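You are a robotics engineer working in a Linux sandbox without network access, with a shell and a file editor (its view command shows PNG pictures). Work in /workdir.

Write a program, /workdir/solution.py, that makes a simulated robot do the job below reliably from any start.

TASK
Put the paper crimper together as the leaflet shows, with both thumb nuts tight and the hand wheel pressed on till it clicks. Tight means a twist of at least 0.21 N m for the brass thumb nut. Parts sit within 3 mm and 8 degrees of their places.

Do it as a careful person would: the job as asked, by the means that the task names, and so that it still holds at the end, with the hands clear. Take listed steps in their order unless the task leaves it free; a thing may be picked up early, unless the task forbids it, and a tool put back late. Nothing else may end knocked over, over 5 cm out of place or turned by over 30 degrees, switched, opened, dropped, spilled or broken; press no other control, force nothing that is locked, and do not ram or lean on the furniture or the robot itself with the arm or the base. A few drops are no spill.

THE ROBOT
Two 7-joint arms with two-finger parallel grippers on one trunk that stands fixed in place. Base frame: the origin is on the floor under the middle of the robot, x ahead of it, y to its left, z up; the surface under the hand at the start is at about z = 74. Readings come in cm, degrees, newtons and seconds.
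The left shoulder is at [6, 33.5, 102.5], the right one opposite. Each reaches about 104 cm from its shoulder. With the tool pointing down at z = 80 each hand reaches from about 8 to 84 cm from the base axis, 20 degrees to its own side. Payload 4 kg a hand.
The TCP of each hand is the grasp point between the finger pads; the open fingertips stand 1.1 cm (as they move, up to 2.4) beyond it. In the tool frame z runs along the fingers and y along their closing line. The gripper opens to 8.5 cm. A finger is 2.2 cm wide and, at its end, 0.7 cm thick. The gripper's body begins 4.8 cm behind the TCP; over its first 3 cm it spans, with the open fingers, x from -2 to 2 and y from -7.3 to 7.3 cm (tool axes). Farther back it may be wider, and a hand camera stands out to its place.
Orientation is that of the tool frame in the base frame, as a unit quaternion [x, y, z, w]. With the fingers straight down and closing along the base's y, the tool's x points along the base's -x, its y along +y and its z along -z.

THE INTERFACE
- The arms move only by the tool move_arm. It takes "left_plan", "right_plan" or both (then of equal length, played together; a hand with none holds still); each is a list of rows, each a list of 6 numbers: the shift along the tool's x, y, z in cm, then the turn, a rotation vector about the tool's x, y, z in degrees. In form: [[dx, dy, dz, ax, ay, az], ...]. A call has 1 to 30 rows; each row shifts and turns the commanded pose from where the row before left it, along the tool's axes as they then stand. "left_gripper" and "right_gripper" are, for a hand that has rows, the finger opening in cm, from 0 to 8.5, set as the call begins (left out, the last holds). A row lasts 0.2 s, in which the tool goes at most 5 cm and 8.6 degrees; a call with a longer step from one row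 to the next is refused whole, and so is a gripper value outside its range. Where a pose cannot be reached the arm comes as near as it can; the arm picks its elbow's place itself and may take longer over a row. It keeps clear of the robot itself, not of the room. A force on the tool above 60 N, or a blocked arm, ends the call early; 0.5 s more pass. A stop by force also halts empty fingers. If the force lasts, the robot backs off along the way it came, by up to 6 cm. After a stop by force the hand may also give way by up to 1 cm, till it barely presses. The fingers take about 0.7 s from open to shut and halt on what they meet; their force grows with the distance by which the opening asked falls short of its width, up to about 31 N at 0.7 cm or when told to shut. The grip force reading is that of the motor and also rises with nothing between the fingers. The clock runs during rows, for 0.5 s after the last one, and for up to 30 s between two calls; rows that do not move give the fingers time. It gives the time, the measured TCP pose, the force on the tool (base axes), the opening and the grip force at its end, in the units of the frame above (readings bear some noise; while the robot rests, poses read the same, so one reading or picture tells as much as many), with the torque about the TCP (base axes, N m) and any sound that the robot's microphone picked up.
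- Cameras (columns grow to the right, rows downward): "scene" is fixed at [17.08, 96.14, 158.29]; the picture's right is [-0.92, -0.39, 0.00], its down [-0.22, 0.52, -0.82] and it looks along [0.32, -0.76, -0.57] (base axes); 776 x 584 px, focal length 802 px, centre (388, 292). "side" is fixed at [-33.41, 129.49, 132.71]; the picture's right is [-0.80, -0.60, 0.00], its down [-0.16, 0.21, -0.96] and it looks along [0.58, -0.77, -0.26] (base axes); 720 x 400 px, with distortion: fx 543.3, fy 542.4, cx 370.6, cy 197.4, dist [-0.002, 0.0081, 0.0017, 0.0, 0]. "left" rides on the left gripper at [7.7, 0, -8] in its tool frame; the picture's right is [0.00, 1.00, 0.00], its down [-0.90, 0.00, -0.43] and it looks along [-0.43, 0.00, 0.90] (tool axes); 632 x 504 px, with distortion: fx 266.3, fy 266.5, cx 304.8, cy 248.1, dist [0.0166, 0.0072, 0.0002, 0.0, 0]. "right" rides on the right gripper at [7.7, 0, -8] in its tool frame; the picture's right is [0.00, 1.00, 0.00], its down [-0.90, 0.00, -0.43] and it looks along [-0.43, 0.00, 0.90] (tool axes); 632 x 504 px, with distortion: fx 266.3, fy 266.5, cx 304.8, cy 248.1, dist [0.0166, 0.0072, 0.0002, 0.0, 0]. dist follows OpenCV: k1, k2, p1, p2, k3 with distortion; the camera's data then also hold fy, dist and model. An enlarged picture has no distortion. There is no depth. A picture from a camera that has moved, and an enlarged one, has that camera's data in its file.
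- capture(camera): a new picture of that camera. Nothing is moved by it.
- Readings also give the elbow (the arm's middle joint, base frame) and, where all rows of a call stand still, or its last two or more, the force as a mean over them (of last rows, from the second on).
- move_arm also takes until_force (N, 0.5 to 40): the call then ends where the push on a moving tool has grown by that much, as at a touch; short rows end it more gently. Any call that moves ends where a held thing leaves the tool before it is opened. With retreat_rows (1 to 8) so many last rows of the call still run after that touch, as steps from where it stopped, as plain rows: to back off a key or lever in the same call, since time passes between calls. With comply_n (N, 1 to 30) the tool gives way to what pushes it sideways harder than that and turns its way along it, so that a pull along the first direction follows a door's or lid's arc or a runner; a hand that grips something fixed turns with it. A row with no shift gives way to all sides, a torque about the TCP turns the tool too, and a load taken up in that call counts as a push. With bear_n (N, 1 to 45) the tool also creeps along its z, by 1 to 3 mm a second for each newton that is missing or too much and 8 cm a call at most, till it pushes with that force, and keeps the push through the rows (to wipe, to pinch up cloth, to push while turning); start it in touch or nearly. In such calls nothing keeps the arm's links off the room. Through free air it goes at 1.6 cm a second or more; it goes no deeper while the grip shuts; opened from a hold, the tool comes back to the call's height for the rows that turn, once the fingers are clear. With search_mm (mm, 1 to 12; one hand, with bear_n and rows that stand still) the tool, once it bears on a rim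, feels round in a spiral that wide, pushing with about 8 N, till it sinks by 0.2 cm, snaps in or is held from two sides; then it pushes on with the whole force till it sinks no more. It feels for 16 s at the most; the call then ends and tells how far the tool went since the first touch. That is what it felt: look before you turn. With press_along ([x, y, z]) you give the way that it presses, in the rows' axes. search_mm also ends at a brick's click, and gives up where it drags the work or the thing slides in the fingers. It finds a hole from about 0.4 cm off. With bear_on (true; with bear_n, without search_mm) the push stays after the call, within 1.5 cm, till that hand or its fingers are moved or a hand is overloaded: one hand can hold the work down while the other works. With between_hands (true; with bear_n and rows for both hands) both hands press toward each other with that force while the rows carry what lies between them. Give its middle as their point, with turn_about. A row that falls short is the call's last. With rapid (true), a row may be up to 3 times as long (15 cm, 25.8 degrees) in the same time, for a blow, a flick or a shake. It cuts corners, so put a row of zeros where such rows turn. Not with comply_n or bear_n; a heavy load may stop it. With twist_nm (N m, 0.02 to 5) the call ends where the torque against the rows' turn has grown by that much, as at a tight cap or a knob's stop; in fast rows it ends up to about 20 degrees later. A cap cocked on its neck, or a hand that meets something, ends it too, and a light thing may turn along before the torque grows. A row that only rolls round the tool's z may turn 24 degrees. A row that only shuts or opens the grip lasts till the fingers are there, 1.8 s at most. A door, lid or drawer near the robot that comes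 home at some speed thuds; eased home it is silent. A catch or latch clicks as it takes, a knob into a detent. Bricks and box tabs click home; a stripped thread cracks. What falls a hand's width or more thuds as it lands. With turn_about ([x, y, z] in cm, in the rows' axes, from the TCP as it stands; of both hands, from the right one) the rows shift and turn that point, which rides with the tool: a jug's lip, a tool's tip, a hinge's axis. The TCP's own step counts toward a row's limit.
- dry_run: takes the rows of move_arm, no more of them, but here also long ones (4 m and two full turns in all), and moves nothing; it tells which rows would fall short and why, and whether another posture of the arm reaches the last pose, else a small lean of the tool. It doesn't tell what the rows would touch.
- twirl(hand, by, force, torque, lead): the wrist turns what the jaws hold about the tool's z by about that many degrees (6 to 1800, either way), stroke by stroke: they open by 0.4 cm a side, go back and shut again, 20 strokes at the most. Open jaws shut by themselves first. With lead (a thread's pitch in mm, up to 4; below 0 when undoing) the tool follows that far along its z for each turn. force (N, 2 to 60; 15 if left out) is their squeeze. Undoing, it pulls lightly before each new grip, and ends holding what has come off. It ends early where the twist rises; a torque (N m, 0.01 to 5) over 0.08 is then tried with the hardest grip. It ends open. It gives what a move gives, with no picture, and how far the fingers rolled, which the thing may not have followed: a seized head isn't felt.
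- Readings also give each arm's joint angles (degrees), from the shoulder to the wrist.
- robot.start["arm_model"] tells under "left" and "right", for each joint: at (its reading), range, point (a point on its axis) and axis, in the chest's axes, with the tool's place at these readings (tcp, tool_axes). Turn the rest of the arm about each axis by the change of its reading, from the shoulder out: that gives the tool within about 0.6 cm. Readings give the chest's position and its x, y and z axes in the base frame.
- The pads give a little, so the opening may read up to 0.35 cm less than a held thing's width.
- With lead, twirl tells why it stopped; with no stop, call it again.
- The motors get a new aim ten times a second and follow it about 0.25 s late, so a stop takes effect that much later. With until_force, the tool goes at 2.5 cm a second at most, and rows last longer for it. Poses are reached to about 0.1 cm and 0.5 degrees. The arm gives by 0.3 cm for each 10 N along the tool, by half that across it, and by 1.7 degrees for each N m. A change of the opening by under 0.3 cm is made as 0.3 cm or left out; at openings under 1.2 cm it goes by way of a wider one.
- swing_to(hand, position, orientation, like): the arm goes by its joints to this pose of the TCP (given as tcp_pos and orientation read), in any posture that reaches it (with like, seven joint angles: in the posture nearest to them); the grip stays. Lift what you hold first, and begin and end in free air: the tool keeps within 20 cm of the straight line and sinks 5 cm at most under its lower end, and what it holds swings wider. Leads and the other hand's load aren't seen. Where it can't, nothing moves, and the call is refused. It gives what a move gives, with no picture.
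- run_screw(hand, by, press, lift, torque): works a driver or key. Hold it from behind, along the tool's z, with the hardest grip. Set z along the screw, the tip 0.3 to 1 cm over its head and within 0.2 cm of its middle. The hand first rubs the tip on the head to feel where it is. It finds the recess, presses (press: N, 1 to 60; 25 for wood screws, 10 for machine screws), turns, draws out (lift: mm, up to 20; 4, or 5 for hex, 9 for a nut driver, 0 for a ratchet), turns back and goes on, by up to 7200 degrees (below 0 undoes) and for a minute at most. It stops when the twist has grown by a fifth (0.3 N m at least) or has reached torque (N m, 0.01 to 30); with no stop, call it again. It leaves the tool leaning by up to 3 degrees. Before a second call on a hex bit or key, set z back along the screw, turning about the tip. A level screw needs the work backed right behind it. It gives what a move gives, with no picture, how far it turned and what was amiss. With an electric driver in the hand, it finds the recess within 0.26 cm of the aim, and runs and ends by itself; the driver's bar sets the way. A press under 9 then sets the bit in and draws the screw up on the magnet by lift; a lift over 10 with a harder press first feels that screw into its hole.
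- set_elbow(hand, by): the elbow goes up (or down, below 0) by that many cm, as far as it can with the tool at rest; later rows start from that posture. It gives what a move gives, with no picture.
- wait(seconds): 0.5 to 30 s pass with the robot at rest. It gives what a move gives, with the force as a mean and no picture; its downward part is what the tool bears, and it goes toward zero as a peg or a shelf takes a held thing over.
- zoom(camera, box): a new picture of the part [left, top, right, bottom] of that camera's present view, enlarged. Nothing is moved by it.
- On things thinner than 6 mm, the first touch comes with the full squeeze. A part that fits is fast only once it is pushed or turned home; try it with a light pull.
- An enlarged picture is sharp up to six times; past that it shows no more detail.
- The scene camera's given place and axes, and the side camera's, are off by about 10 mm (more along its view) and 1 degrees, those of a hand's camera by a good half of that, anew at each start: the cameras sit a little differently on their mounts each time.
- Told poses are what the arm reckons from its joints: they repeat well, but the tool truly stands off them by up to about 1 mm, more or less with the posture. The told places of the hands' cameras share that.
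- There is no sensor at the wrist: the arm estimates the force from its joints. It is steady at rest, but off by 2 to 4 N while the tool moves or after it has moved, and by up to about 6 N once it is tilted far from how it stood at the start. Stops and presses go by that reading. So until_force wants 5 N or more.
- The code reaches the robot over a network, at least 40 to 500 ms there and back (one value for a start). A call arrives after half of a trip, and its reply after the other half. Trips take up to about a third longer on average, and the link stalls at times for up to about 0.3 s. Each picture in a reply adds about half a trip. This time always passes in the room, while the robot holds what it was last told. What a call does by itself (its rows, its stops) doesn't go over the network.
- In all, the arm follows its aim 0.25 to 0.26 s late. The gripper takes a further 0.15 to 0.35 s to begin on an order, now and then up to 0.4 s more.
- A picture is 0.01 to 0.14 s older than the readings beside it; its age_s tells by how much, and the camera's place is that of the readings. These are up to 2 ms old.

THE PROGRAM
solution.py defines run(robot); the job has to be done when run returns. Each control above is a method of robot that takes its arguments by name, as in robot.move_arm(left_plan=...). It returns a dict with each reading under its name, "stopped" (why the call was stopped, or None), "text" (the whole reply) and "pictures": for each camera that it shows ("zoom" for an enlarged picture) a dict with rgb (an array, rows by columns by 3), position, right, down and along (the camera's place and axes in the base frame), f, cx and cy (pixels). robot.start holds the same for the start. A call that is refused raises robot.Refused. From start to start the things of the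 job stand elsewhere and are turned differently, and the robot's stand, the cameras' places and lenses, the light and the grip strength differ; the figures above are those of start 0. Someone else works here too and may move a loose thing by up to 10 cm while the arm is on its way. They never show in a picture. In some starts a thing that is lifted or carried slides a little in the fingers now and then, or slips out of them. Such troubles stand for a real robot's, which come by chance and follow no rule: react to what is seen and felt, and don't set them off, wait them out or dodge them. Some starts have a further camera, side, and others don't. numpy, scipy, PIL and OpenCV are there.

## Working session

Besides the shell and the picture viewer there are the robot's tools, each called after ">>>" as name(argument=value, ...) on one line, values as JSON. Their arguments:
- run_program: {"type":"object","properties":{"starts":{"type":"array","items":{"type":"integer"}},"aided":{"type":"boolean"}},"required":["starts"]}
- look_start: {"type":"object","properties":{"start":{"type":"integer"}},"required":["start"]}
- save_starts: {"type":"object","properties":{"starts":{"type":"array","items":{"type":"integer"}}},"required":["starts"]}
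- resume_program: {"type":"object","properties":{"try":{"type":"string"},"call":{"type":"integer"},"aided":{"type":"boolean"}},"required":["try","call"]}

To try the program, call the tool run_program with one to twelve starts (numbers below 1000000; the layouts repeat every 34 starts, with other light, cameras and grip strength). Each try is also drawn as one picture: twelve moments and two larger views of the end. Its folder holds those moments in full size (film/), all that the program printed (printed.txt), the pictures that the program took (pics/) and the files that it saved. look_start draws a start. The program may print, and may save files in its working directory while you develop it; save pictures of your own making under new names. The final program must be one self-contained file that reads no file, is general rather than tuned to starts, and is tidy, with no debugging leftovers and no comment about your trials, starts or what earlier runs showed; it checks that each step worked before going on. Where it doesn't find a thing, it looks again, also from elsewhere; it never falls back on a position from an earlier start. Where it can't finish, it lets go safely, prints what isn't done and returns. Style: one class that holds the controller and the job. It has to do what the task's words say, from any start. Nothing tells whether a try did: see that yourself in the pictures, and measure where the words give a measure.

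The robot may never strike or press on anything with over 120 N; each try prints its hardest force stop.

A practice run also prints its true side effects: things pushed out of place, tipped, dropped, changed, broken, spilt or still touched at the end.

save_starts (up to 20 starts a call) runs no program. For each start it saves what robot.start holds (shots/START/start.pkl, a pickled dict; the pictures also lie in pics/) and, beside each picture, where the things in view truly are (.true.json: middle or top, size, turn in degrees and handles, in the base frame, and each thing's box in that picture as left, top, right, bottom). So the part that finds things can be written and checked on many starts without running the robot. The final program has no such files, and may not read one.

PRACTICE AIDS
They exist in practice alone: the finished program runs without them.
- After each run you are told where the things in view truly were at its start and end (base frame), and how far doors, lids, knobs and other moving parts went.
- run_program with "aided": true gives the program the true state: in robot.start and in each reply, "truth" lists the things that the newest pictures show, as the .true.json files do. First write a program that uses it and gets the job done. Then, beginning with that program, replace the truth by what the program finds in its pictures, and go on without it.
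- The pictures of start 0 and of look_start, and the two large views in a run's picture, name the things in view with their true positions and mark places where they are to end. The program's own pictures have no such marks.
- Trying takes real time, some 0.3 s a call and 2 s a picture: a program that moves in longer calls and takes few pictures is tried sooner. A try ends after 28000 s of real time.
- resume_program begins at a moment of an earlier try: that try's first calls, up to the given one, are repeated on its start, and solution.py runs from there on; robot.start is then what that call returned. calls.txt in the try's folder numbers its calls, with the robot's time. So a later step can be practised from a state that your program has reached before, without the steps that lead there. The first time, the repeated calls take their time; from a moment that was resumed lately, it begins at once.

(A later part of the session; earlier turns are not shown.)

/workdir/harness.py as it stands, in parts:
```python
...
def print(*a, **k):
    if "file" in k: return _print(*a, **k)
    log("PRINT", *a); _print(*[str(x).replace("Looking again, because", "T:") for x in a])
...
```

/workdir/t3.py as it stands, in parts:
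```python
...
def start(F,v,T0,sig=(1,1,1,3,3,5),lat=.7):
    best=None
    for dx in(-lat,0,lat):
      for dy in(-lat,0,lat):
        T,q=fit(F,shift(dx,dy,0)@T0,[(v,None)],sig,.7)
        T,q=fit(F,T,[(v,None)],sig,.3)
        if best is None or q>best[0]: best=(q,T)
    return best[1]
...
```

```bash
cd /workdir; sed -n 300,600p src/f_job.py
```

```text
        for hand in ["right"] if seat and seat.kind == "wheel" else SHOULDER:
            pick_costs = np.maximum(strain(hand, picks), strain(hand, picks @ shift(z=-APPROACH))) + self.wariness(picks)
            put_costs = np.maximum(strain(hand, puts), strain(hand, raised))
            if seat and seat.kind == "nut":
                span, roll, _ = posture(hand, raised)
                put_costs = np.where((puts[..., 2, 2] < -0.9999) & (span < REACH + 2.5),
                                     np.abs(roll) / 200 + (np.maximum(span - 68, 0) / 3) ** 2, np.inf)
            put_costs = put_costs + extra[:, None] + self.wariness(puts)
            bounds = options.costs + pick_costs.min(0) + put_costs.min(0) + 0.15 * (hand in self.parked)
            choices += [(bounds[j], hand, j, pick_costs[:, j], put_costs[:, j]) for j in np.flatnonzero(bounds < limit)]
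        here, there = self.world(part, part.T[:3, 3]), self.world(part, targets[:, :3, 3].mean(0))
        for bound, hand, j, pick_costs, put_costs in sorted(choices, key=lambda choice: choice[0]):
            if bound >= limit:
                break
            width = options.widths[j]
            pick_cost, i = self.easiest(picks[:, j], pick_costs, gripper(width, PLAY), here, lifts)
            if i is None:
                continue
            put_cost, k = self.easiest(puts[:, j], put_costs, gripper(width, RELEASE), there, sweeps)
            cost = bound + pick_cost - pick_costs.min() + put_cost - put_costs.min()
            if cost < limit:
                limit, best = cost, Record(part=part, hand=hand, width=width, goal=goals[k], cost=cost,
                                           grasp=options.poses[j], symmetry=SYMMETRIES[part.kind][i])
        return best

    def seat_goals(self, seats):
        return [Record(T=self.frame @ seat.T @ same, sweep=self.frame[:3, :3] @ seat.way * (seat.entry + HOVER), cost=0,
                       seat=seat, symmetry=same) for seat in seats for same in SYMMETRIES[seat.kind]]

    def table_goals(self, part, progress):
        """Poses for setting a part down on the freest spot before the board: nearer to the right way up, or as near as it is."""
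        others = [other.T[:3, 3] for other in self.parts if other is not part] + [np.zeros(3)]
        spot = max(apply(self.board, [(-18, y, 0) for y in (0, -5, 5, -10, 10)]),
                   key=lambda spot: min(np.linalg.norm(others - spot, axis=1).min(), 11))
        now = max(RESTS[part.kind], key=lambda rest: ((rest[0] @ SYMMETRIES[part.kind])[:, 2, :3] @ part.T[2, :3]).max())[2]
        goals = []
        for rest, _, regrasps in RESTS[part.kind]:
            if regrasps < now if progress else regrasps == now:
                angles = [7.5] + [15] * (regrasps == 0) + [60, 67.5, 75] * (progress and part.kind == "bridge")
                tips = [(EX, 0)] + [(axis, side * angle) for axis in (EX, EY) for side in SIDES for angle in angles]
                for (axis, angle), yaw in product(tips, range(0, 360, 45)):
                    T = pose(spot) @ turn(EZ, yaw) @ turn(axis, angle) @ rest
                    corners = apply(T, FORMS[part.kind].corners)
                    if np.ptp(corners[:, 0]) < 13:
                        goals.append(Record(T=shift(z=TABLE - corners[:, 2].min()) @ T, sweep=3 * EZ, seat=None,
                                            cost=3 * regrasps * progress + min(0.1 * abs(angle), 1 + 0.04 * abs(angle))))
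        return goals

    def on_frame(self, part):
        return (np.abs(apply(inverse(self.frame), part.T[:3, 3])[:2]) < (8.5, 11.5)).all()

    def choose(self, seats):
        """The next move: a part straight to a seat, else turned over on the table, else out into the open or out of the way."""
        loose = [part for part in self.parts if part.kind == seats[0].kind]
        neighbours = [other for other in self.parts if other.kind != seats[0].kind and any(
            gap(other.T, part.T)[0] < FORMS[other.kind].radius + FORMS[part.kind].radius + 2 for part in loose)]
        stages = list(product((list(filter(self.on_frame, loose)), loose), ("seat", "turn", "shift"))) + [(neighbours, "shift")]
        for parts, aim in stages:
            best = None
            for part in parts:
                goals = self.seat_goals([part.seat] if part.seat else seats) if aim == "seat" else self.table_goals(part, aim == "turn")
                best = goals and self.plan(part, goals, best.cost if best else 14 if aim == "seat" else 20) or best
            if best:
                return best
        raise RuntimeError(f"no {seats[0].name} is found within reach")

    # ------------------------------------------------------------ handling a part

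    def pick(self, move):
        """Take a part as planned, unless it turns out to lie otherwise."""
        hand, part, planned = move.hand, move.part, move.part.T
        self.travel(hand, part.T @ move.symmetry @ move.grasp @ shift(z=-APPROACH), move.width + 2 * PLAY)
        if not self.look_again(hand, part) or gap(planned, part.T)[0] > 1 or gap(planned, part.T)[1] > 15:
            return
        tool = within_reach(hand, part.T @ move.symmetry @ move.grasp, reach=REACH + 0.3)
        if clearance(gripper(move.width, PLAY), tool[None], self.world(part, tool[:3, 3]))[0] < 0.02:
            return
        self.reach(hand, within_reach(hand, tool @ shift(z=-3), reach=REACH + 0.3))
        if self.play(hand, [tool @ shift(z=-step) for step in (2, 1, 0.5, 0.25, 0)], until_force=10):
            self.grip(hand, 0)
            self.held = Record(hand=hand, kind=part.kind, width=move.width, T=inverse(move.grasp))
        if self.held is None or not self.holding():
            self.mishaps.append(tool)
            self.back_out(hand, move.width + 2 * PLAY)
            raise RuntimeError(f"the fingers missed the {part.kind}")
        self.forget(part)

    def lift(self, hand):
        self.play(hand, [within_reach(hand, shift(z=step) @ self.aim[hand]) for step in (0.3, 0.8, 1.6, 2.8)])

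    def measure_held(self):
        """Measure how the part sits between the fingers. Gives the view, with the part among what blocks it."""
        held, tool = self.held, self.tool(self.held.hand)
        form, pads = FORMS[held.kind], shift(z=fingertip(held.width) - 0.6)
        view = self.look(held.hand, apply(tool, held.T[:3, 3]), form.radius + 4)
        maps = evidence(held.kind, view, 1.0)

        def attempt(slide, sigmas, reach, doubt):
            T, agreement = fit(form, tool @ pads @ slide @ inverse(pads) @ held.T, view, view.blockers, sigmas, reach, tool[:3, :3])
            return 0.4 * agreement + 0.6 * scores(outline(form, T, view, view.blockers), maps)[0][0] - doubt, T

        results = [attempt(np.eye(4), (0.1, 0.1, 0.06, 0.3, 0.4, 0.3), 0.3, 0)]
        results += [attempt(shift(x, 0, z) @ turn(EY, angle), (0.5, 0.1, 0.5, 0.5, 8, 0.5), 0.5, 0.03)
                    for x, z, angle in product((0, -0.5, 0.5), (0, 0.5), (0, -10, 10))]
        held.score, T = max(results, key=lambda result: result[0])
        held.T = inverse(tool) @ T
        view.hand = view.hand + placed(form, T, 0.1)
        return view

    def line_up(self, goal):
        """Measure the frame and the held part in one picture. Gives the tool's pose with the part in its seat."""
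        seat = self.frame_in(self.measure_held()) @ goal.seat.T
        homes = seat @ SYMMETRIES[self.held.kind] @ inverse(self.held.T)
        return min(homes, key=lambda home: gap(home, self.tool(self.held.hand))[1])

    def insert(self, goal):
        """Slide the held part into its seat, feeling for the way in if it catches."""
        hand, seat, way = self.held.hand, goal.seat, unit(goal.sweep)
        self.travel(hand, within_reach(hand, pose(goal.sweep) @ goal.T @ inverse(self.held.T)))
        for attempt in range(3):
            home = self.line_up(goal)
            if clearance(gripper(self.held.width), home[None], self.world(near=home[:3, 3]))[0] < 0:
                break

            def path(depths):
                return [within_reach(hand, pose(way * depth) @ home, reach=REACH + 0.3) for depth in depths]

            def short():
                return (self.tool(hand) - home)[:3, 3] @ way - seat.rest

            self.reach(hand, path([seat.entry + 0.4])[0])
            depths = np.r_[np.arange(seat.entry + 0.2, max(seat.entry - 0.65, seat.rest + 0.35), -0.15),
                           np.arange(seat.entry - 1, seat.rest + 0.5, -0.5), seat.rest + np.array([0.3, 0.15, 0, -0.15])]
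            for _ in range(2):
                if short() > 0.25:
                    self.play(hand, path(depths[depths < short() + seat.rest]), until_force=10)
            if short() > 0.25:
                self.press(hand, -way, 10, search_mm=2 + attempt)
            home = self.line_up(goal)
            if short() < 0.35 and gap(self.tool(hand), home)[0] < 0.5 + seat.rest and gap(self.tool(hand), home)[1] < 5:
                return
            self.play(hand, [pose(way * rise) @ self.tool(hand) for rise in (0.3, max(seat.entry + HOVER - seat.rest - short(), 0.5))])
        self.mishaps.append(goal.T @ inverse(self.held.T))
        raise RuntimeError(f"the {seat.name} won't go in")

    def screw_down(self, hand, seat):
        """Run a nut that sits on its stud down onto the bridge, and tighten it."""
        self.held, twist = None, TWIST
        self.grip(hand, 3.5)
        for _ in range(9):
            home, short, sureness = self.inspect(hand, seat)
            if sureness < SURE["nut"] - 0.1:
                break
            place = home[:3, 3] + (np.clip(short, 0, seat.rest) + fingertip(2.7) - 0.45) * EZ
            self.reach(hand, within_reach(hand, pointing_down(place, attitude(self.tool(hand))[0]), place - 2.2 * EZ, REACH + 0.3))
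            if self.twirl(hand, 900, torque=twist):
                if self.inspect(hand, seat)[1] < 0.25:
                    return
                self.twirl(hand, -360)
                self.grip(hand, 3.5)
            elif short < 0.15:
                twist = max(twist - 0.03, LEAST_TWIST)
        self.back_out(hand)
        raise RuntimeError(f"the {seat.name} won't tighten")

    def twirl(self, hand, degrees, **options):
        """Turn a nut, and tell whether it has taken the torque asked for."""
        self.note(self.robot.twirl(hand=hand, by=degrees, lead=PITCH * np.sign(degrees), **options))
        self.aim[hand] = self.tool(hand)
        return "torque asked" in (self.state["stopped"] or "")

    def clicked(self):
        return "snap" in self.heard or "click" in self.heard

    def press_home(self, hand, goal):
        """Push the wheel along its shaft till it clicks, the other hand's fingertips backing the far end."""
        helper, way, start = OTHER[hand], self.frame[:3, 1], self.aim[hand]
        tip = apply(self.frame, (0, 9.35, 7.9))
        backing = within_reach(helper, pointing_down(tip, 90, -0.35 * EX) @ shift(1.1, 0, -fingertip(0)), tip, 71)
        self.follow(helper, pose(2.5 * way) @ backing, 0)
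        self.play(helper, [pose(step * way) @ backing for step in (1.5, 0.8, 0.4, 0.2, 0)], until_force=7)
        for depth in np.arange(0.25, 2.3, 0.25):
            if self.clicked() or -way @ self.state[hand + "_wrist_force"] > 36:
                break
            self.play(hand, [pose((depth - step) * way) @ start for step in (0.12, 0)])
        self.play(hand, [pose(0.02 * (way @ self.state[hand + "_wrist_force"]) * way) @ self.tool(hand)])
        self.play(helper, [pose(step * way) @ backing for step in (1, 4)])
        self.park(helper)
        if not self.clicked():
            raise RuntimeError("the hand wheel didn't click")
        # The push has shifted the roller within its play; drawing it back to the middle also tries the wheel's hold.
        excess = np.clip(way @ (self.tool(hand) - self.line_up(goal))[:3, 3], 0, 0.3)
        self.play(hand, [pose(-share * excess * way) @ self.tool(hand) for share in (0.5, 1)], until_force=8)

    def set_aside(self, goal):
        """Set the held part down on the table, and note where it has come to lie."""
        held = self.held
        self.travel(held.hand, pose(goal.sweep) @ goal.T @ inverse(held.T))
        self.measure_held()
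        home = self.tool(held.hand)
        home[2, 3] += TABLE - apply(home @ held.T, FORMS[held.kind].corners)[:, 2].min()
        self.play(held.hand, [shift(z=z) @ home for z in (1.5, 1, 0.7, 0.5, 0.35, 0.2, 0.1, 0, -0.1)], until_force=7)
        self.back_out(held.hand, held.width + 2 * PLAY)
        self.parts.append(Record(kind=held.kind, T=home @ held.T, seat=None))
        self.look_again(held.hand, self.parts[-1])

    def move_part(self, seats):
        """Bring one part into one of the seats, or a step nearer to that."""
        self.search([seats[0].kind])
        move = self.choose(seats)
        hand, seat = move.hand, move.goal.seat
        self.pick(move)
        if self.held is None:
            return
        if seat is None:
            self.lift(hand)
            self.set_aside(move.goal)
            return
        if not (move.part.seat and seat.rest):
            self.lift(hand)
            self.insert(move.goal)
        if seat.kind == "nut":
            self.screw_down(hand, seat)
        if seat.kind == "wheel":
            self.press_home(hand, move.goal)
        self.back_out(hand, max(move.width + 2 * RELEASE, self.width(hand)))
        _, short, sureness = self.inspect(hand, seat)
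        if (short > 0.3 or sureness < SEATED) and not (seat.kind == "wheel" and self.clicked()):
            raise RuntimeError(f"the {seat.name} doesn't sit in its place")
        self.filled.append(seat)

    # ------------------------------------------------------------ mishaps

    def let_go(self):
        """Put down what is still held, or leave it where it sits in the frame, and draw the hands back."""
        held, self.held = self.held, self.held if self.held and self.holding() else None
        if held:
            part = Record(kind=held.kind, T=self.tool(held.hand) @ held.T)
            place = apply(inverse(self.board), part.T[:3, 3])
            self.lookouts = [(hand, place[:2], turned, 32) for hand, turned in ((held.hand, 0), (OTHER[held.hand], 1))] + LOOKOUTS
            if self.held is None:
                self.back_out(held.hand)
            elif any(seat.kind == held.kind and gap(part.T, self.frame @ seat.T)[0] < seat.entry - 0.3 for step in STEPS for seat in step):
                self.back_out(held.hand, held.width + 2 * RELEASE)
            else:
                goals = self.table_goals(part, False)
                self.set_aside(min(goals, key=lambda goal: goal.cost + strain(held.hand, goal.T @ inverse(held.T))))

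    def recover(self, seats):
        """After a mishap: look afresh at the frame, at the seats of this step and at the loose parts."""
        self.let_go()
        self.parts = []
        for seat in self.vacant(seats):
            hand = "left" if seat.T[1, 3] > 0 else "right"
            frame = self.measure_frame(hand, self.frame, 26, 1, -0.3)[1]
            if frame is not None and (gap(frame, self.frame)[0] > 0.3 or gap(frame, self.frame)[1] > 1):
                self.frame = frame
            home, short, sureness = self.inspect(hand, seat)
            if seat.kind == "wheel" and self.clicked() or sureness > SURE[seat.kind] and short < 0.25 and not seat.rest:
                self.filled.append(seat)
            elif sureness > SURE[seat.kind]:
                self.parts.append(Record(kind=seat.kind, T=pose(short * self.frame[:3, :3] @ seat.way) @ home, seat=seat))
        self.search(COUNTS)

    # ------------------------------------------------------------ the job as a whole

    def fit_parts(self, seats):
        """Fill the seats of one step of the leaflet."""
        self.heard, upset = "", False
        for _ in range(10 * len(seats)):
            try:
                if upset:
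                    self.recover(seats)
                if self.vacant(seats):
                    self.move_part(self.vacant(seats))
                upset = False
            except (RuntimeError, self.robot.Refused) as trouble:
                print("Looking again, because", trouble)
                upset = True
            if not self.vacant(seats):
                return
        raise RuntimeError("there were too many mishaps")

    def prepare(self):
        for hand, place, turned in LOOKOUTS[:2]:
            self.calibrate(hand)
            self.survey(hand, place, turned)
        self.search(COUNTS)

    def run(self):
        self.prepare()
        for seats in STEPS:
            if self.vacant(seats):
                self.fit_parts(seats)
        for hand in SHOULDER:
            self.park(hand)


def run(robot):
    Crimper(robot).run()
```

```bash
cd /workdir; cat harness.py dev.py; cat t15.py; ls runs
```

```text
# ======== development harness
import pickle, base64, time, traceback
from PIL import Image
np.set_printoptions(precision=2, suppress=True, linewidth=200)
LOG = open("log.txt", "w")
def log(*a): print(*a, file=LOG, flush=True)
def ypr(T): return np.r_[T[:3,3],Rotation.from_matrix(T[:3,:3]).as_euler('xyz',degrees=True)]
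def tw(A,B): return offset(A,B)*np.repeat([1,180/np.pi],3)
class Proxy:
    def __init__(s, robot, n=0): s.r, s.n, s.start, s.Refused = robot, n, robot.start, robot.Refused
    def __getattr__(s, name):
        def call(**k):
            s.n += 1
            try: r = getattr(s.r, name)(**k)
            except s.r.Refused as e:
                log(f"  #{s.n} {name} REFUSED {e}"); raise
            h = k.get("hand") or ("left" if "left_plan" in k else "right")
            if name not in ("zoom", "capture"):
                o = {a: (len(b) if a.endswith("plan") else np.round(b, 2).tolist() if not isinstance(b, str) else b) for a, b in k.items()}
                extra = {a: b for a, b in r.items() if not a.startswith(("left_", "right_", "chest", "stopped")) and "joints allow" not in a and a not in ("text", "pictures", "clock", "stopped", "truth")}
                log(f"  #{s.n} t{r.get('clock')} {name.replace('move_arm','')} {' '.join(f'{a}={b}' for a,b in o.items()).replace('left_','l').replace('right_','r')} p{r.get(h+'_tcp_pos')} F{r.get(h+'_wrist_force')} M{r.get(h+'_torque')} w{r.get(h+'_grip_width')} g{r.get(h+'_finger_force')}", (r.get("stopped") or "").replace("the force on the tool changed by as much as was asked; the commanded pose now lies on the row's line, as far along as the tool got","FORCE"), extra or "")
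            s.last = r
            return r
        return call
def draw(view, items):
    im = view.rgb.astype(np.uint8).copy()
    for form, T, bl in items:
        s = outline(form, T, view, bl)
        if len(s.points) < 1: continue
        miss, cl, _ = match_edges(view, s, 0.06)
        ok = (np.abs(miss) < np.maximum(1.2, 0.05 * s.scale)) & (cl > .25)
        for p, o in zip(s.pixels, ok): cv2.circle(im, tuple(np.round(p * 16).astype(int)), 20, (0,255,0) if o else (255,0,0), -1, cv2.LINE_AA, 4)
    return im
SEATS = {s.name: s for st in STEPS for s in st}
class Dev(Crimper):
    def snap(s):
        d = {k: v for k, v in s.__dict__.items() if k not in ("robot", "state", "view") and k[0] != "_"}
        return pickle.dumps(d)
    def save(s, tag, items):
        im = draw(s.view, items); cv2.putText(im, f"{s.robot.n} {tag}", (5, 20), 0, 0.7, (255, 255, 0), 2)
        Image.fromarray(im).save(f"ov_{s.robot.n:04d}_{tag.split()[0]}.jpg", quality=85)
    def look(s, hand, *a, **k):
        s.view = super().look(hand, *a, **k)
        open(f"look_{s.robot.n:04d}.pkl", "wb").write(pickle.dumps((s.snap(), {k: v for k, v in s.state.items() if k.startswith(("left_", "right_"))}, hand, a, k)))
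        return s.view
    def survey(s, *a):
        super().survey(*a); log("survey", a, {k: s.missing(k) for k in COUNTS if s.missing(k)})
        s.save("survey", [(FORMS[p.kind], p.T, None) for p in s.parts])
    def look_again(s, hand, part, *a, **k):
        old = part.T; r = super().look_again(hand, part, *a, **k)
        log(f"#{s.robot.n} look_again", part.kind, r, ypr(part.T), "moved", tw(old, part.T))
        s.save(f"again {part.kind} {r}", [(FORMS[part.kind], part.T, s.view.blockers)]); return r
    def move_part(s, *a):
        s._tight = False; open(f"state_{s.robot.n:04d}.pkl", "wb").write(s.snap()); return super().move_part(*a)
    def choose(s, *a, **k):
        t = time.process_time(); m = super().choose(*a, **k)
        if m:
            G = m.part.T @ m.symmetry @ m.grasp; P = m.goal.T @ m.grasp
            f = lambda T: '%.0f/%.0f/%.0f l%.0f' % (*posture(m.hand, T), np.degrees(np.arccos(min(1, -T[2, 2]))))
            log(f"#{s.robot.n} CHOOSE {m.goal.seat.name if m.goal.seat else 'TABLE ' + m.part.kind} {m.hand} c{m.cost:.1f} w{m.width} pick {f(G)} put {f(P)} tcp {m.grasp[:3,3]} cam {P[:2,0]} {time.process_time()-t:.1f}s")
        return m
    def measure_held(s):
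        old = s.held.T; v = super().measure_held(); h = s.held
        log(f"#{s.robot.n} held {h.kind} score {h.score:.2f} moved", tw(old, h.T))
        s._ov = (FORMS[h.kind], s.tool(h.hand) @ h.T, v.blockers); s.save(f"held {h.kind}", [s._ov]); return v
    def frame_in(s, view):
        s._F = super().frame_in(view); return s._F
    def line_up(s, goal):
        r = super().line_up(goal); s.block(s.view, frame=False)
        log(f"#{s.robot.n} line_up frame", tw(s.frame, s._F), "home", ypr(r), "off", tw(r, s.tool(s.held.hand)))
        s.save(f"held {s.held.kind}", [s._ov, (FORMS["frame"], s._F, s.view.blockers)]); return r
    def inspect(s, hand, seat):
        r = super().inspect(hand, seat); log(f"#{s.robot.n} inspect {seat.name} short {r[1]:.2f} sure {r[2]:.2f} frame", tw(s.frame, s._F))
        s.save(f"inspect {seat.kind} {r[1]:.2f}", [(FORMS[seat.kind], pose(r[1] * seat.way) @ r[0], s.view.blockers)])
        return (r[0], 0, r[2]) if FAST and getattr(s, "_tight", 0) and seat.kind == "nut" else r
    def recover(s, *a):
        open(f"state_{s.robot.n:04d}.pkl", "wb").write(s.snap())
        s._n = s._n + 1 if getattr(s, "_f", -1) == len(s.filled) else 1; s._f = len(s.filled)
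        if s._n > 4: raise ValueError("dev: too many troubles")
        super().recover(*a); log("  found", [(p.kind, np.round(ypr(inverse(s.frame) @ p.T), 1).tolist(), bool(p.seat)) for p in s.parts if p.kind == a[0][0].kind])
    def follow(s, hand, goal, opening=None):
        if s.held and s.held.hand == hand and getattr(s, "_f", -1) != len(s.filled) and RNG.random() < DROP:
            rows = rows_through([s.aim[hand], *s.route(hand, goal)], 3); k = int(RNG.integers(0, len(rows) + 1))
            if k: s.send(hand, rows[:k])
            s.send(hand, (rows[k:] + [[0.0] * 6] * 3)[:3], s.held.width + 1.2); s.send(hand, [[0.0] * 6], 0); s.aim[hand] = s.tool(hand)
            raise RuntimeError(f"dev drop {s.held.kind} {k}/{len(rows)} at {np.round(apply(inverse(s.frame), s.tool(hand)[:3, 3]))}")
        return super().follow(hand, goal, opening)
    def twirl(s, hand, degrees, **k):
        if FAST: super().twirl(hand, 300, **k); s._tight = True; return True
        return super().twirl(hand, degrees, **k)
    def prepare(s):
        if s.frame is None:
            super().prepare(); log("frame", ypr(s.frame), [ypr(c) for c in s.correction.values()])
DROP, FAST, _print = 0, False, print
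def print(*a, **k):
    if "file" in k: return _print(*a, **k)
    log("PRINT", *a); _print(*[str(x).replace("Looking again, because", "T:") for x in a])
def run(robot):
    global RNG
    RNG = np.random.default_rng(int(np.asarray(robot.start["pictures"]["scene"]["rgb"], int).sum()) if "scene" in robot.start.get("pictures", {}) else 1)
    job = Dev(Proxy(robot, RESUME_CALL))
    if RESUME:
        job.__dict__.update(pickle.loads(base64.b64decode(RESUME)))
    try:
        job.run()
    except Exception:
        print(traceback.format_exc()[-260:]); log(traceback.format_exc())
    print("calls", job.robot.n, "clock", job.state["clock"], "done", len(job.filled))
import sys,pickle,glob,json,os
import numpy as np
np.set_printoptions(precision=3,suppress=True,linewidth=200)
from PIL import Image
for _f in sorted(glob.glob('/workdir/src/*.py')): exec(compile(open(_f).read(),_f,'exec'))
def draw(view,items,scale=1):
    im=view.rgb.astype(np.uint8); im=cv2.resize(im,None,fx=scale,fy=scale,interpolation=cv2.INTER_CUBIC) if scale!=1 else im
    for it in items:
        s=outline(it[0],it[1],view,it[2] if len(it)>2 else None)
        if len(s.points)<1: continue
        miss,cl,_=match_edges(view,s,0.06)
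        ok=(np.abs(miss)<np.maximum(1.2,0.05*s.scale))&(cl>.25)
        for p,o in zip(s.pixels,ok): cv2.circle(im,tuple(np.round(((p+.5)*scale-.5)*16).astype(int)),20,(0,255,0) if o else (255,0,0),-1,cv2.LINE_AA,4)
    return im
def sheet(ims,out,cols=2,scale=1):
    ims=[cv2.resize(i,None,fx=scale,fy=scale,interpolation=cv2.INTER_AREA) if scale!=1 else i for i in ims]
    h=max(i.shape[0] for i in ims);w=max(i.shape[1] for i in ims)
    M=np.zeros((h*((len(ims)+cols-1)//cols),w*cols,3),np.uint8)
    for k,i in enumerate(ims): M[h*(k//cols):h*(k//cols)+i.shape[0],w*(k%cols):w*(k%cols)+i.shape[1]]=i
    Image.fromarray(M).save(out)
def ypr(T): return np.r_[T[:3,3],Rotation.from_matrix(T[:3,:3]).as_euler('xyz',degrees=True)]
def escore(form,T,view,bl=None):
    s=outline(form,T,view,bl)
    if len(s.points)<3: return np.zeros(0)
    g=np.linalg.norm(sample(view.smooth,s.pixels+s.normals)-sample(view.smooth,s.pixels-s.normals),axis=1)
    return np.sqrt(g)
def tune(make,D,free,views,Ts,rounds=4,span=0.25,sig=(1,1,1,5,5,5)):
    for it in range(rounds):
        F=make(D)
        for i,v in enumerate(views): Ts[i],q=fit(F,Ts[i],[(v,None)],sig,0.3 if it<2 else .15)
        for k in free:
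            xs=D[k]+np.linspace(-1,1,13)*span*(0.3 if k[0]=='r' else 1)
            sc=[]
            for x in xs:
                F=make({**D,k:x}); sc.append(np.concatenate([escore(F,T,v) for v,T in zip(views,Ts)]).mean())
            sc=np.convolve(np.pad(sc,1,'edge'),[.25,.5,.25],'valid'); D[k]=round(float(xs[np.argmax(sc)]),3)
        span*=0.6
        print(it,D,flush=True)
    F=make(D)
    for i,v in enumerate(views):
        Ts[i],q=fit(F,Ts[i],[(v,None)],sig,.15); print(ypr(Ts[i]),round(q,2))
    return F
def loadpic(path,corr=np.eye(4)):
    c=json.load(open(path[:-4]+'.json')); c['rgb']=np.array(Image.open(path).convert('RGB')); return make_view(c,corr)
class FakeRobot:
    def __init__(s,start,pic): s.start,s.pic=start,pic
    def zoom(s,**k): return {'pictures':{'zoom':s.pic}}
def rundir(r): return r if '/' in r else glob.glob(f'/workdir/runs/{r}*')[0]
def load_look(r,n):
    d=rundir(r); looks=sorted(glob.glob(d+'/look_*.pkl')); pics=sorted(glob.glob(d+'/pics/*_zoom.png'),key=lambda f:int(os.path.basename(f).split('_')[0]))[-len(looks):]
    i=looks.index(f'{d}/look_{n:04d}.pkl'); snap,state,hand,a,k=pickle.load(open(looks[i],'rb'))
    c=json.load(open(pics[i][:-4]+'.json')); c['rgb']=np.array(Image.open(pics[i]).convert('RGB'))
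    job=Crimper(FakeRobot(state,c)); job.__dict__.update({k:v for k,v in pickle.loads(snap).items() if k[0]!='_'})
    a=[next((p for p in job.parts if np.allclose(p.T,x.T)),None) if isinstance(x,Record) else x for x in a]
    job.args=a
    return job,hand,job.look(hand,*a,**k)
from t13 import *
rng=np.random.default_rng(int(sys.argv[1]))
def job(F):
    c=Crimper(Record(start={h+k:v for h in SHOULDER for k,v in (('_tcp_pos',[0,0,0]),('_orientation',[0,1,0,0]))})); c.frame=c.board=F; return c
kinds=sys.argv[3:] or list(COUNTS)
for n in range(int(sys.argv[2])):
  for kind in kinds:
    for ri,(rest,_,_) in enumerate(RESTS[kind]):
        c=job(shift(rng.choice([54.5,59.5,64.5,69.5]),rng.choice([-6.5,1,8.5]),74.9))
        steps=[i for i,s in enumerate(STEPS) if s[0].kind==kind]; st=rng.choice(steps)
        c.filled=[s for S in STEPS[:st] for s in S]; seats=[STEPS[st][rng.integers(len(STEPS[st]))]]; c.filled+=[s for s in STEPS[st] if s is not seats[0]]
        W=c.world()
        while True:
            p=apply(c.frame,(rng.uniform(-20,16),rng.uniform(-38,38),0)); T=pose(p)@turn(EZ,rng.uniform(0,360))@rest
            lev=floor_under(W.bodies,p); T[2,3]+=lev-apply(T,FORMS[kind].corners)[:,2].min()
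            if lev<76.5 and unrest(FORMS[kind],T,W)<0.01 and distance(hull(placed(FORMS[kind],T)),W.points).min()>-0.05: break
        c.parts=[Record(kind=kind,T=T,seat=None)]; out=[]; t=time.time(); ok=False
        for _ in range(5):
            try: m=c.choose(seats)
            except RuntimeError as e: out.append('NONE'); break
            out.append(f"{'S' if m.goal.seat else 'T'}{m.hand[0]}{m.cost:.0f}")
            if m.goal.seat: ok=True; break
            G=m.goal.T; G=nudged(G,np.r_[0,0,0,np.cross(upright_axis(G) if kind!='bridge' else G[:3,2]*np.sign(G[2,2]),EZ)])
            for _ in range(3): G=nudged(G,np.r_[0,0,0,np.cross(upright_axis(G) if kind!='bridge' else G[:3,2]*np.sign(G[2,2]),EZ)])
            G[2,3]+=74-apply(G,FORMS[kind].corners)[:,2].min(); m.part.T=G
        print('ok  ' if ok else 'FAIL',kind,ri,seats[0].name[:11],c.frame[:2,3],np.round(p[:2]-c.frame[:2,3]),round(ypr(T)[5]),*out,f'{time.time()-t:.0f}s',flush=True)
002_start0
003_start0
004_start0
005_start0
006_start0
007_start0
008_start0
008_start1
008_start12
008_start14
008_start15
008_start17
008_start18
008_start2
008_start3
008_start4
008_start5
008_start8
009_start0
010_start0
011_start0
012_start0
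012_start1
012_start2
012_start3
013_start2
014_start2
015_start2
016_start2
017_start10
017_start11
017_start12
017_start13
017_start14
017_start15
017_start4
017_start5
017_start6
017_start7
017_start8
017_start9
```

```bash
cd /workdir; ls runs/017_start4 | grep -v -E "^(look|ov|state)_"; awk '/CHOOSE hand wheel/{f=1} f' runs/017_start4/log.txt | cut -c1-260; tail -30 runs/017_start4/printed.txt
```

```text
calls.txt
film
film.png
log.txt
pics
printed.txt
solution.py
#383 CHOOSE hand wheel right c0.4 w4.4 pick 65/-88/56 l10 put 68/-107/72 l8 tcp [-0.    0.21  1.6 ] cam [-0.   -0.99] 1.0s
  #384 t843.8  lplan=22 p[36.02, 44.04, 102.06] F[1.1, -1.2, -1.4] M[0.38, 0.03, -0.09] w4.12 g0.0  
  #385 t848.1  rplan=18 rgripper=5.3 p[74.38, -28.32, 83.08] F[0.1, 0.8, -1.0] M[-0.15, -0.15, -0.06] w5.32 g0.3  
#386 look_again wheel True [ 75.08 -27.4   77.13  -0.06  -0.01  -0.29] moved [-0.1   0.19  0.04  0.57 -0.    0.52]
  #387 t849.6  rplan=1 p[74.44, -28.01, 81.64] F[-0.1, 0.0, 0.9] M[-0.17, -0.35, -0.05] w5.32 g0.1  
  #388 t852.3  rplan=5 until_force=10 p[74.8, -27.6, 78.73] F[0.1, 0.2, -1.9] M[-0.14, -0.17, -0.1] w5.32 g0.0  
  #389 t854.0  rplan=3 rgripper=0.0 p[74.83, -27.6, 78.7] F[-0.8, 0.4, -0.9] M[-0.19, -0.35, -0.1] w4.4 g29.7  
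  #390 t855.4  rplan=4 p[74.86, -27.62, 81.51] F[-1.0, 0.6, -3.7] M[-0.18, -0.41, -0.03] w4.4 g29.6  
  #391 t859.2  rplan=16 p[69.5, -9.61, 82.98] F[-0.7, 0.5, -1.1] M[-0.21, -0.23, 0.04] w4.4 g29.6  
#392 held wheel score 0.90 moved [ 0.08 -0.13  0.01  0.01 -0.19  0.08]
#392 line_up frame [ 0.14 -0.11  0.04 -0.03 -0.1  -0.4 ] home [  69.55   -7.04   83.02 -179.88    7.28  -90.33] off [-0.05 -2.57 -0.04  0.42  0.2   0.43]
  #393 t860.5  rplan=1 p[69.51, -9.3, 83.05] F[0.3, 0.2, -1.9] M[-0.14, -0.18, 0.03] w4.4 g29.8  
  #394 t863.3  rplan=11 until_force=10 p[69.51, -7.07, 83.02] F[0.0, -0.7, -1.4] M[-0.11, -0.3, 0.02] w4.4 g29.8  
#395 held wheel score 0.90 moved [-0.04 -0.06  0.01  0.01 -0.17  0.06]
#395 line_up frame [ 0.13 -0.09 -0.02 -0.05 -0.04 -0.28] home [  69.52   -7.06   82.97 -179.94    7.09  -90.16] off [-0.01 -0.01  0.05  0.21 -0.41 -0.27]
  #396 t870.5  lplan=30 lgripper=0.0 p[69.61, 17.17, 98.54] F[1.3, 0.2, -0.3] M[0.17, 0.15, -0.29] w0.0 g15.4  
  #397 t872.6  lplan=8 lgripper=0.0 p[69.6, 17.24, 84.64] F[0.7, -0.9, -1.0] M[0.35, 0.29, 0.03] w0.0 g16.0  
  #398 t874.5  lplan=5 until_force=7 p[69.62, 14.73, 84.64] F[1.2, -1.7, -2.0] M[0.4, 0.4, 0.1] w0.0 g15.8  
  #399 t875.4  rplan=2 p[69.55, -6.88, 83.07] F[-0.7, -1.2, -0.4] M[-0.22, -0.22, -0.03] w4.4 g30.0  
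  #400 t876.4  rplan=2 p[69.55, -6.86, 83.04] F[-0.8, -3.8, -0.1] M[-0.29, -0.14, -0.01] w4.4 g29.2  
  #401 t877.3  rplan=2 p[69.61, -6.86, 83.0] F[-2.2, -9.0, 1.2] M[-0.26, -0.24, -0.03] w4.4 g29.1  
  #402 t878.3  rplan=2 p[69.6, -6.81, 82.99] F[-3.3, -16.3, 3.4] M[-0.45, -0.12, -0.02] w4.4 g29.8  
  #403 t879.2  rplan=2 p[69.68, -6.35, 83.0] F[-4.3, -23.5, 2.7] M[-0.43, -0.08, 0.25] w4.4 g30.0  {'heard': 'snap'}
  #404 t880.0  rplan=1 p[69.68, -6.35, 83.0] F[-2.7, -17.5, 1.8] M[-0.54, -0.09, 0.2] w4.4 g30.1  
  #405 t881.2  lplan=3 p[69.6, 18.61, 84.67] F[1.4, -2.0, -1.4] M[0.32, 0.23, -0.01] w0.0 g15.3  
  #406 t887.8  lplan=30 p[45.6, 36.7, 102.06] F[2.4, -1.4, -1.2] M[0.39, 0.43, -0.15] w0.0 g15.7  
  #407 t890.0  lplan=8 p[35.97, 43.97, 102.08] F[1.6, -0.3, -1.4] M[0.31, 0.44, 0.11] w0.0 g15.4  
#408 held wheel score 0.89 moved [ 0.06  0.07  0.03 -0.01 -0.15 -0.06]
#408 line_up frame [ 0.17  0.33 -0.05 -0.08 -0.08 -0.04] home [  69.66   -6.57   82.99 -179.91    6.91  -89.98] off [ 0.04  0.3   0.02  0.14 -0.13 -0.35]
  #409 t891.4  rplan=2 until_force=8 p[69.69, -6.27, 83.01] F[-0.7, -14.3, -0.1] M[-0.51, -0.13, 0.07] w4.4 g29.8  
  #410 t893.8  rplan=3 rgripper=4.84 p[69.69, -6.27, 83.02] F[-0.3, 0.3, -0.7] M[-0.3, -0.03, 0.08] w4.89 g0.1  
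  #411 t895.2  rplan=4 p[69.36, -5.82, 87.52] F[0.1, 1.0, -3.4] M[0.01, -0.17, -0.02] w4.89 g0.1  
#412 inspect hand wheel short -0.32 sure 1.21 frame [ 0.2   0.33 -0.02 -0.03 -0.14  0.03]
  #413 t899.7  rplan=17 p[36.05, -44.04, 101.85] F[-1.4, 1.5, -1.4] M[-0.26, -0.27, -0.1] w4.89 g0.0  
PRINT calls 413 clock 899.7 done 12
T: dev drop bearing 3/26 at [ 1. 24. 17.]
T: dev drop bearing 8/21 at [-10.  19.   7.]
T: the upper right bearing block won't go in
T: dev drop bridge 3/21 at [ 7. 24. 15.]
T: dev drop nut 1/21 at [ -6. -31.  13.]
calls 413 clock 899.7 done 12
```

```bash
cd /workdir; grep -n -E "^  #(3[4-9]|4[0-6]) |^#(3[4-9]|4[0-6]) " runs/017_start13/log.txt | cut -c1-420; echo; grep -E "^  #(37[0-9]|38[0-9]) |^#(35[0-9]|36[0-9]|37[0-9]|38[0-9]) CH" runs/017_start13/log.txt | cut -c1-420; echo; grep -E "^(  )?#(1[45][0-9]|16[0-9]) |PRINT" runs/017_start14/log.txt | cut -c1-420
```

```text
29:  #34 t105.2  rplan=3 p[46.55, -1.37, 78.96] F[-6.6, -4.9, 25.2] M[-0.14, 0.21, 0.24] w4.21 g38.6  
30:#35 held wood score 0.45 moved [ 0.13 -0.04  0.98  0.04 13.65  0.2 ]
31:  #36 t107.4  rplan=9 until_force=7 p[46.57, -1.39, 78.96] F[-1.2, -0.2, 0.6] M[0.01, 0.04, 0.17] w4.21 g38.7 stopped in row 4 (right hand): FORCE 
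32:  #37 t108.9  rplan=3 rgripper=5.1 p[46.57, -1.39, 78.96] F[-0.8, 0.0, 0.0] M[0.02, 0.06, 0.16] w5.11 g0.0  
33:  #38 t110.3  rplan=4 p[46.52, -1.38, 83.47] F[-0.9, 0.1, 0.2] M[-0.27, 0.0, -0.17] w5.11 g0.0  
34:#39 look_again wood True [ 46.59  -1.26  75.75 179.98   0.01 177.82] moved [-0.    0.25 -1.04 13.59 -0.19 -0.25]
35:  #40 t112.4  rplan=30 rgripper=8.5 p[46.37, -1.46, 92.49] F[-1.2, 0.1, -1.1] M[-0.03, -0.18, -0.12] w8.5 g0.0  {'right hand out of reach, approached as far as the arm can': 'row 3 (row 3: joint 6, 7 at its end (1 is at the shoulder); short by 1.2 cm and 0.0 degrees)'}
36:  #41 t113.9  rplan=5 rgripper=8.5 p[45.06, -1.49, 92.08] F[-0.3, -1.4, -0.9] M[-0.01, 0.1, 0.1] w8.5 g0.1  
38:  #42 t120.4  rplan=29 rgripper=8.5 p[54.97, -4.04, 93.71] F[0.3, -0.7, -0.4] M[-0.28, 0.23, 0.08] w8.5 g0.1  
39:#44 inspect rear wooden block short 1.60 sure 0.19 frame [-0.03  0.06  0.03  0.02  0.12 -0.05]
40:  #45 t122.1  rplan=1 rgripper=8.5 p[54.96, -4.01, 93.71] F[0.4, -0.7, -0.5] M[-0.27, 0.23, 0.07] w8.5 g0.1  

#354 CHOOSE hand wheel right c0.3 w4.4 pick 65/-92/64 l0 put 63/70/65 l0 tcp [-0.   -0.4   1.91] cam [0. 1.] 1.4s
  #370 t852.8  rplan=2 p[64.53, -12.16, 83.23] F[-1.3, -5.9, 0.4] M[-0.25, 0.0, -0.01] w4.37 g38.4  
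  #371 t853.7  rplan=2 p[64.57, -12.07, 83.25] F[-3.6, -14.2, 1.8] M[-0.55, -0.07, 0.0] w4.37 g38.7  
  #372 t854.7  rplan=2 p[64.63, -11.75, 83.27] F[-3.6, -21.1, 3.4] M[-0.43, -0.2, 0.29] w4.37 g38.3  {'heard': 'snap'}
  #373 t855.5  rplan=1 p[64.61, -11.75, 83.26] F[-2.3, -15.4, 2.6] M[-0.51, -0.17, 0.18] w4.37 g37.7  
  #374 t856.8  lplan=3 p[64.52, 13.7, 84.66] F[-0.1, -0.9, 1.2] M[0.26, -0.08, 0.23] w0.0 g21.9  
  #375 t862.2  lplan=24 p[36.02, 44.11, 102.0] F[-0.6, -0.4, 0.4] M[-0.06, -0.14, -0.04] w0.0 g21.1  
  #377 t863.6  rplan=2 until_force=8 p[64.63, -11.7, 83.27] F[-2.0, -14.3, 2.5] M[-0.19, -0.21, -0.04] w4.37 g38.0  
  #378 t865.5  rplan=3 rgripper=4.84 p[64.63, -11.72, 83.28] F[-1.2, 0.5, -0.1] M[0.03, -0.22, 0.14] w4.84 g0.0  
  #379 t866.9  rplan=4 p[64.34, -10.68, 87.66] F[0.2, -0.3, -0.6] M[-0.09, 0.04, -0.17] w4.84 g0.0  
  #381 t868.5  rplan=16 p[64.34, -10.77, 94.85] F[-1.6, 0.7, -0.2] M[-0.15, -0.1, 0.22] w4.84 g0.1  {'right hand out of reach, approached as far as the arm can': 'row 3 (row 3: joint 1 at its end (1 is at the shoulder); short by 3.6 cm and 0.0 degrees)'}

PRINT Looking again, because dev drop wood 12/28 at [-8.  7. 16.]
PRINT Looking again, because dev drop bearing 21/25 at [-1. -7. 15.]
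  #140 t390.8  lplan=12 lgripper=4.6 p[59.0, 32.57, 81.92] F[2.1, 0.2, 0.6] M[0.05, 0.16, -0.12] w4.64 g0.0  
#141 look_again bearing True [ 58.8   30.16  75.32 -15.89  -0.27  18.56] moved [-0.01 -0.1   0.09  1.21  0.33 -0.99]
  #142 t393.9  lplan=1 p[58.96, 31.84, 80.5] F[2.4, 0.4, -1.0] M[-0.18, 0.28, -0.03] w4.64 g0.1  
  #143 t396.3  lplan=5 until_force=10 p[58.94, 30.93, 77.67] F[0.0, 0.4, 0.6] M[-0.02, -0.05, -0.03] w4.64 g0.0  
  #144 t398.0  lplan=3 lgripper=0.0 p[58.94, 30.95, 77.69] F[0.0, 0.5, 0.7] M[-0.01, -0.05, -0.03] w3.64 g27.0  
  #145 t399.5  lplan=4 p[58.83, 30.93, 80.52] F[2.0, 0.8, 0.2] M[-0.01, 0.24, -0.34] w3.64 g26.3  
  #146 t407.3  lplan=30 p[67.85, 0.98, 92.41] F[1.7, -0.2, 0.5] M[0.05, 0.2, -0.3] w3.64 g26.5  
  #147 t409.2  lplan=6 p[69.29, -4.28, 89.47] F[0.2, -0.9, 12.4] M[-0.16, 0.4, 0.04] w3.64 g27.2  
#148 held bearing score 0.80 moved [-0.07 -0.08 -0.09  0.02  0.14 -0.01]
#148 line_up frame [-0.07 -0.07  0.06 -0.18 -0.03  0.2 ] home [  69.09   -3.95   82.31 -179.84    7.66 -179.81] off [ 0.2  -0.33  7.16 -0.32 -0.49  0.15]
  #149 t410.9  lplan=1 p[69.3, -4.23, 89.31] F[3.0, -5.7, 28.1] M[0.05, 0.44, 0.13] w3.64 g27.1  
  #150 t411.8  lplan=1 p[69.17, -3.89, 88.03] F[3.3, -5.1, 28.9] M[0.02, 0.13, -0.06] w3.64 g26.9  
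  #151 t412.7  lplan=1 p[69.18, -3.88, 88.02] F[2.8, -4.5, 29.1] M[0.09, 0.16, 0.04] w3.64 g26.6  
  #152 t414.7  lplan=18 until_force=10 p[69.25, -3.89, 88.02] F[0.1, 0.1, 2.8] M[-0.05, 0.09, -0.09] w3.64 g26.0 stopped in row 7 (left hand): FORCE 
  #153 t416.6  lplan=18 until_force=10 p[69.24, -3.8, 88.04] F[1.1, 0.9, 1.4] M[-0.18, -0.08, -0.18] w3.64 g26.0 stopped in row 6 (left hand): FORCE 
  #154 t433.9  lplan=6 bear_n=10 press_along=[0.14, 0.0, 0.99] search_mm=2 p[69.13, -3.93, 87.97] F[3.8, 1.8, 9.9] M[0.01, 0.03, -0.23] w3.64 g26.3  {'the left tool went since the first touch': [-0.04, -0.04, -0.06]}
#155 held bearing score 0.36 moved [  0.41  -0.02  -0.85   0.1  -14.25  -0.19]
#155 line_up frame [-0.03 -0.06  0.1  -0.17 -0.    0.07] home [  70.02   -3.93   81.48 -179.95   -6.62  179.84] off [ -0.89   0.     6.49   0.07 -14.65   2.8 ]
  #156 t436.0  lplan=2 p[69.1, -3.92, 87.98] F[4.6, 0.2, 5.8] M[0.11, 0.15, -0.2] w3.64 g26.7  
#157 held bearing score 0.57 moved [-0.92 -0.01 -0.12  0.04 28.81 -0.14]
#157 line_up frame [-0.1  -0.05  0.1  -0.15 -0.02  0.15] home [ 68.35  -3.91  81.08 179.97  22.22 179.78] off [ 0.75 -0.01  6.9  -0.65 14.31  1.72]
PRINT Looking again, because the lower right bearing block won't go in
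  #158 t446.1  lplan=30 p[59.93, -0.54, 107.73] F[2.7, 0.5, 1.4] M[0.12, 0.2, -0.15] w3.64 g26.7  
  #159 t450.2  lplan=30 p[52.42, 2.27, 107.84] F[1.4, 2.6, 3.1] M[0.32, 0.2, -0.12] w3.64 g26.6  {'left hand out of reach, approached as far as the arm can': 'row 17 (row 17: joint 6, 7 at its end (1 is at the shoulder); short by 0.3 cm and 3.0 degrees)'}
  #160 t451.1  lplan=7 p[52.23, 2.22, 106.89] F[1.2, 2.7, 3.3] M[0.31, 0.21, -0.02] w3.64 g26.2  {'left hand out of reach, approached as far as the arm can': 'row 1 (row 1: joint 6, 7 at its end (1 is at the shoulder); short by 1.1 cm and 0.0 degrees)'}
PRINT Looking again, because the left arm fell short on its way: None
  #161 t452.4  lplan=25 p[52.09, 2.14, 111.01] F[1.0, 2.7, 2.8] M[0.36, 0.15, -0.03] w3.64 g26.8  {'left hand out of reach, approached as far as the arm can': 'row 3 (row 3: joint 6, 7 at its end (1 is at the shoulder); short by 0.3 cm and 3.0 degrees)'}
PRINT Looking again, because the left arm fell short on its way: None
  #162 t453.4  lplan=23 p[52.1, 2.16, 110.96] F[0.9, 2.7, 2.8] M[0.36, 0.15, -0.02] w3.64 g25.9  {'left hand out of reach, approached as far as the arm can': 'row 1 (row 1: joint 6, 7 at its end (1 is at the shoulder); short by 0.5 cm and 4.0 degrees)'}
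PRINT Looking again, because the left arm fell short on its way: None
PRINT in fit_parts
PRINT calls 162 clock 453.4 done 4
```

```bash
cd /workdir; python3 -c "
import pickle,json
s=pickle.load(open('shots/0/start.pkl','rb'))
import pprint; pprint.pprint(s['arm_model'],width=200); print([k for k in s]); print(s['text'][:1500])"; ls shots; head -c 1500 runs/017_start13/calls.txt
```

```text
{'left': {'at': [-0.47, 23.18, -43.04, 83.33, 15.79, 79.61, 136.96],
          'axis': [[0.0, 0.0, -1.0], [-0.0081, 1.0, 0.0], [0.3936, 0.0032, 0.9193], [0.6214, 0.736, -0.2686], [0.7186, -0.6721, -0.1789], [0.6829, 0.7305, -0.001], [0.0005, -0.0018, -1.0]],
          'point': [[6.0, 33.0, -12.84], [6.0, 33.54, 0.0], [14.27, 34.24, 19.34], [22.15, 33.84, 38.85], [36.74, 19.36, 35.29], [44.34, 12.23, 33.4], [44.33, 12.19, 16.65]],
          'range': [[-175.0, 175.0], [-126.0, 126.0], [-175.0, 175.0], [2.0, 145.0], [-175.0, 175.0], [-117.0, 117.0], [-175.0, 175.0]],
          'slides': [False, False, False, False, False, False, False],
          'tcp': [44.34, 12.16, 2.45],
          'tool_axes': [[-1.0, 0.0006, -0.0005], [0.0006, 1.0, -0.0018], [0.0005, -0.0018, -1.0]]},
 'right': {'at': [-38.08, 29.82, -75.71, 81.38, 28.81, 90.46, 144.71],
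           'axis': [[0.0, 0.0, 1.0], [0.6167, 0.7872, 0.0], [-0.3915, 0.3067, -0.8676], [-0.5096, 0.7128, 0.4819], [-0.8163, -0.5776, -0.0087], [-0.5776, 0.8163, 0.0001], [-0.0005, -0.0004, 1.0]],
           'point': [[6.0, -33.0, -12.84], [5.67, -33.42, 0.0], [13.51, -40.38, 18.25], [21.42, -46.37, 36.81], [38.11, -33.88, 37.3], [46.75, -27.75, 37.39], [46.75, -27.73, 20.65]],
           'range': [[-175.0, 175.0], [-126.0, 126.0], [-175.0, 175.0], [2.0, 145.0], [-175.0, 175.0], [-117.0, 117.0], [-175.0, 175.0]],
           'slides': [False, False, False, False, False, False, False],
           'tcp': [46.75, -27.72, 6.44],
           'tool_axes': [[-1.0, 0.0001, -0.0005], [0.0001, 1.0, 0.0004], [0.0005, 0.0004, -1.0]]}}
['stopped', 'text', 'clock', 'left_tcp_pos', 'left_orientation', 'left_wrist_force', 'left_torque', 'left_grip_width', 'left_finger_force', 'left_joint angles', 'left_elbow', 'right_tcp_pos', 'right_orientation', 'right_wrist_force', 'right_torque', 'right_grip_width', 'right_finger_force', 'right_joint angles', 'right_elbow', 'chest position', 'chest axes', 'pictures', 'arm_model']
clock: 0.0
left_tcp_pos: [44.34, 12.18, 104.94]
left_orientation: [0.0, 1.0, -0.001, 0.0]
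left_wrist_force: [0.0, 0.0, 0.0]
left_torque: [0.0, 0.0, 0.0]
left_grip_width: 8.53
left_finger_force: 0.1
left_joint angles: [-0.5, 23.2, -43.0, 83.3, 15.8, 79.6, 137.0]
left_elbow: [22.09, 33.81, 141.3]
right_tcp_pos: [46.76, -27.7, 108.92]
right_orientation: [0.0, 1.0, 0.0, 0.0]
right_wrist_force: [0.0, 0.0, 0.0]
right_torque: [0.0, 0.0, 0.0]
right_grip_width: 8.53
right_finger_force: 0.1
right_joint angles: [-38.1, 29.8, -75.7, 81.4, 28.8, 90.5, 144.7]
right_elbow: [21.39, -46.39, 139.3]
chest position: [0.01, 0.0, 102.49]
chest axes: [[1.0, 0.0004, 0.0], [-0.0004, 1.0, 0.0], [0.0, 0.0, 1.0]]
0
1
10
11
12
13
14
15
16
17
18
19
2
3
4
5
6
7
8
9
1 5.6 s move_arm
2 11.6 s move_arm
3 11.6 s zoom
4 15.5 s move_arm
5 15.6 s zoom
6 19.6 s move_arm
7 19.7 s zoom
8 23.7 s move_arm
9 23.8 s zoom
10 28.3 s move_arm
11 28.4 s zoom
12 44.7 s move_arm
13 48.5 s move_arm
14 48.5 s zoom
15 54.1 s move_arm
16 54.2 s zoom
17 58.3 s move_arm
18 58.3 s zoom
19 62.6 s move_arm
20 62.7 s zoom
21 66.2 s move_arm
22 66.2 s zoom
23 79.1 s move_arm
24 82.5 s move_arm
25 82.6 s zoom
26 84.8 s move_arm
27 86.8 s move_arm
28 88.5 s move_arm
29 89.9 s move_arm
30 93.6 s move_arm
31 94.8 s move_arm
32 96.7 s move_arm
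33 104.0 s move_arm
34 105.2 s move_arm
35 105.2 s zoom
36 107.4 s move_arm
37 108.9 s move_arm
38 110.3 s move_arm
39 110.4 s zoom
40 112.4 s move_arm
41 113.9 s move_arm
42 120.4 s move_arm
43 120.4 s zoom
44 121.0 s zoom
45 122.1 s move_arm
46 122.2 s zoom
47 122.8 s zoom
48 125.4 s move_arm
49 125.5 s zoom
50 136.0 s move_arm
51 139.3 s move_arm
52 139.4 s zoom
53 149.3 s move_arm
54 152.3 s move_arm
55 152.4 s zoom
56 162.9 s move_arm
57 166.0 s move_arm
58 166.1 s zoom
59 177.5 s move_arm
60 177.5 s zoom
61 179.1 s move_arm
62 181.1 s move_arm
63 182.8 s move_arm
64 184.2 s move_arm
65 188.4 s move_arm
66 188.5 s zoom
67 189.9 s move_arm
68 192.5 s move_arm
69 192.6 s zoom
70 194.8 s move_arm
71 196.1 s move_arm
72 196.2 s zoom
73 200.8 s move_arm
74 205.8 s move_arm
75 205.9 s zoom
76 208.2 s move_arm
77 208.9 s move_arm
78 210.9 s move_arm
79 212.7 s move_arm
80 214.2 s move_arm
81 220.5 s move_arm
82 220.5 s zoom
83 221.9 s
```

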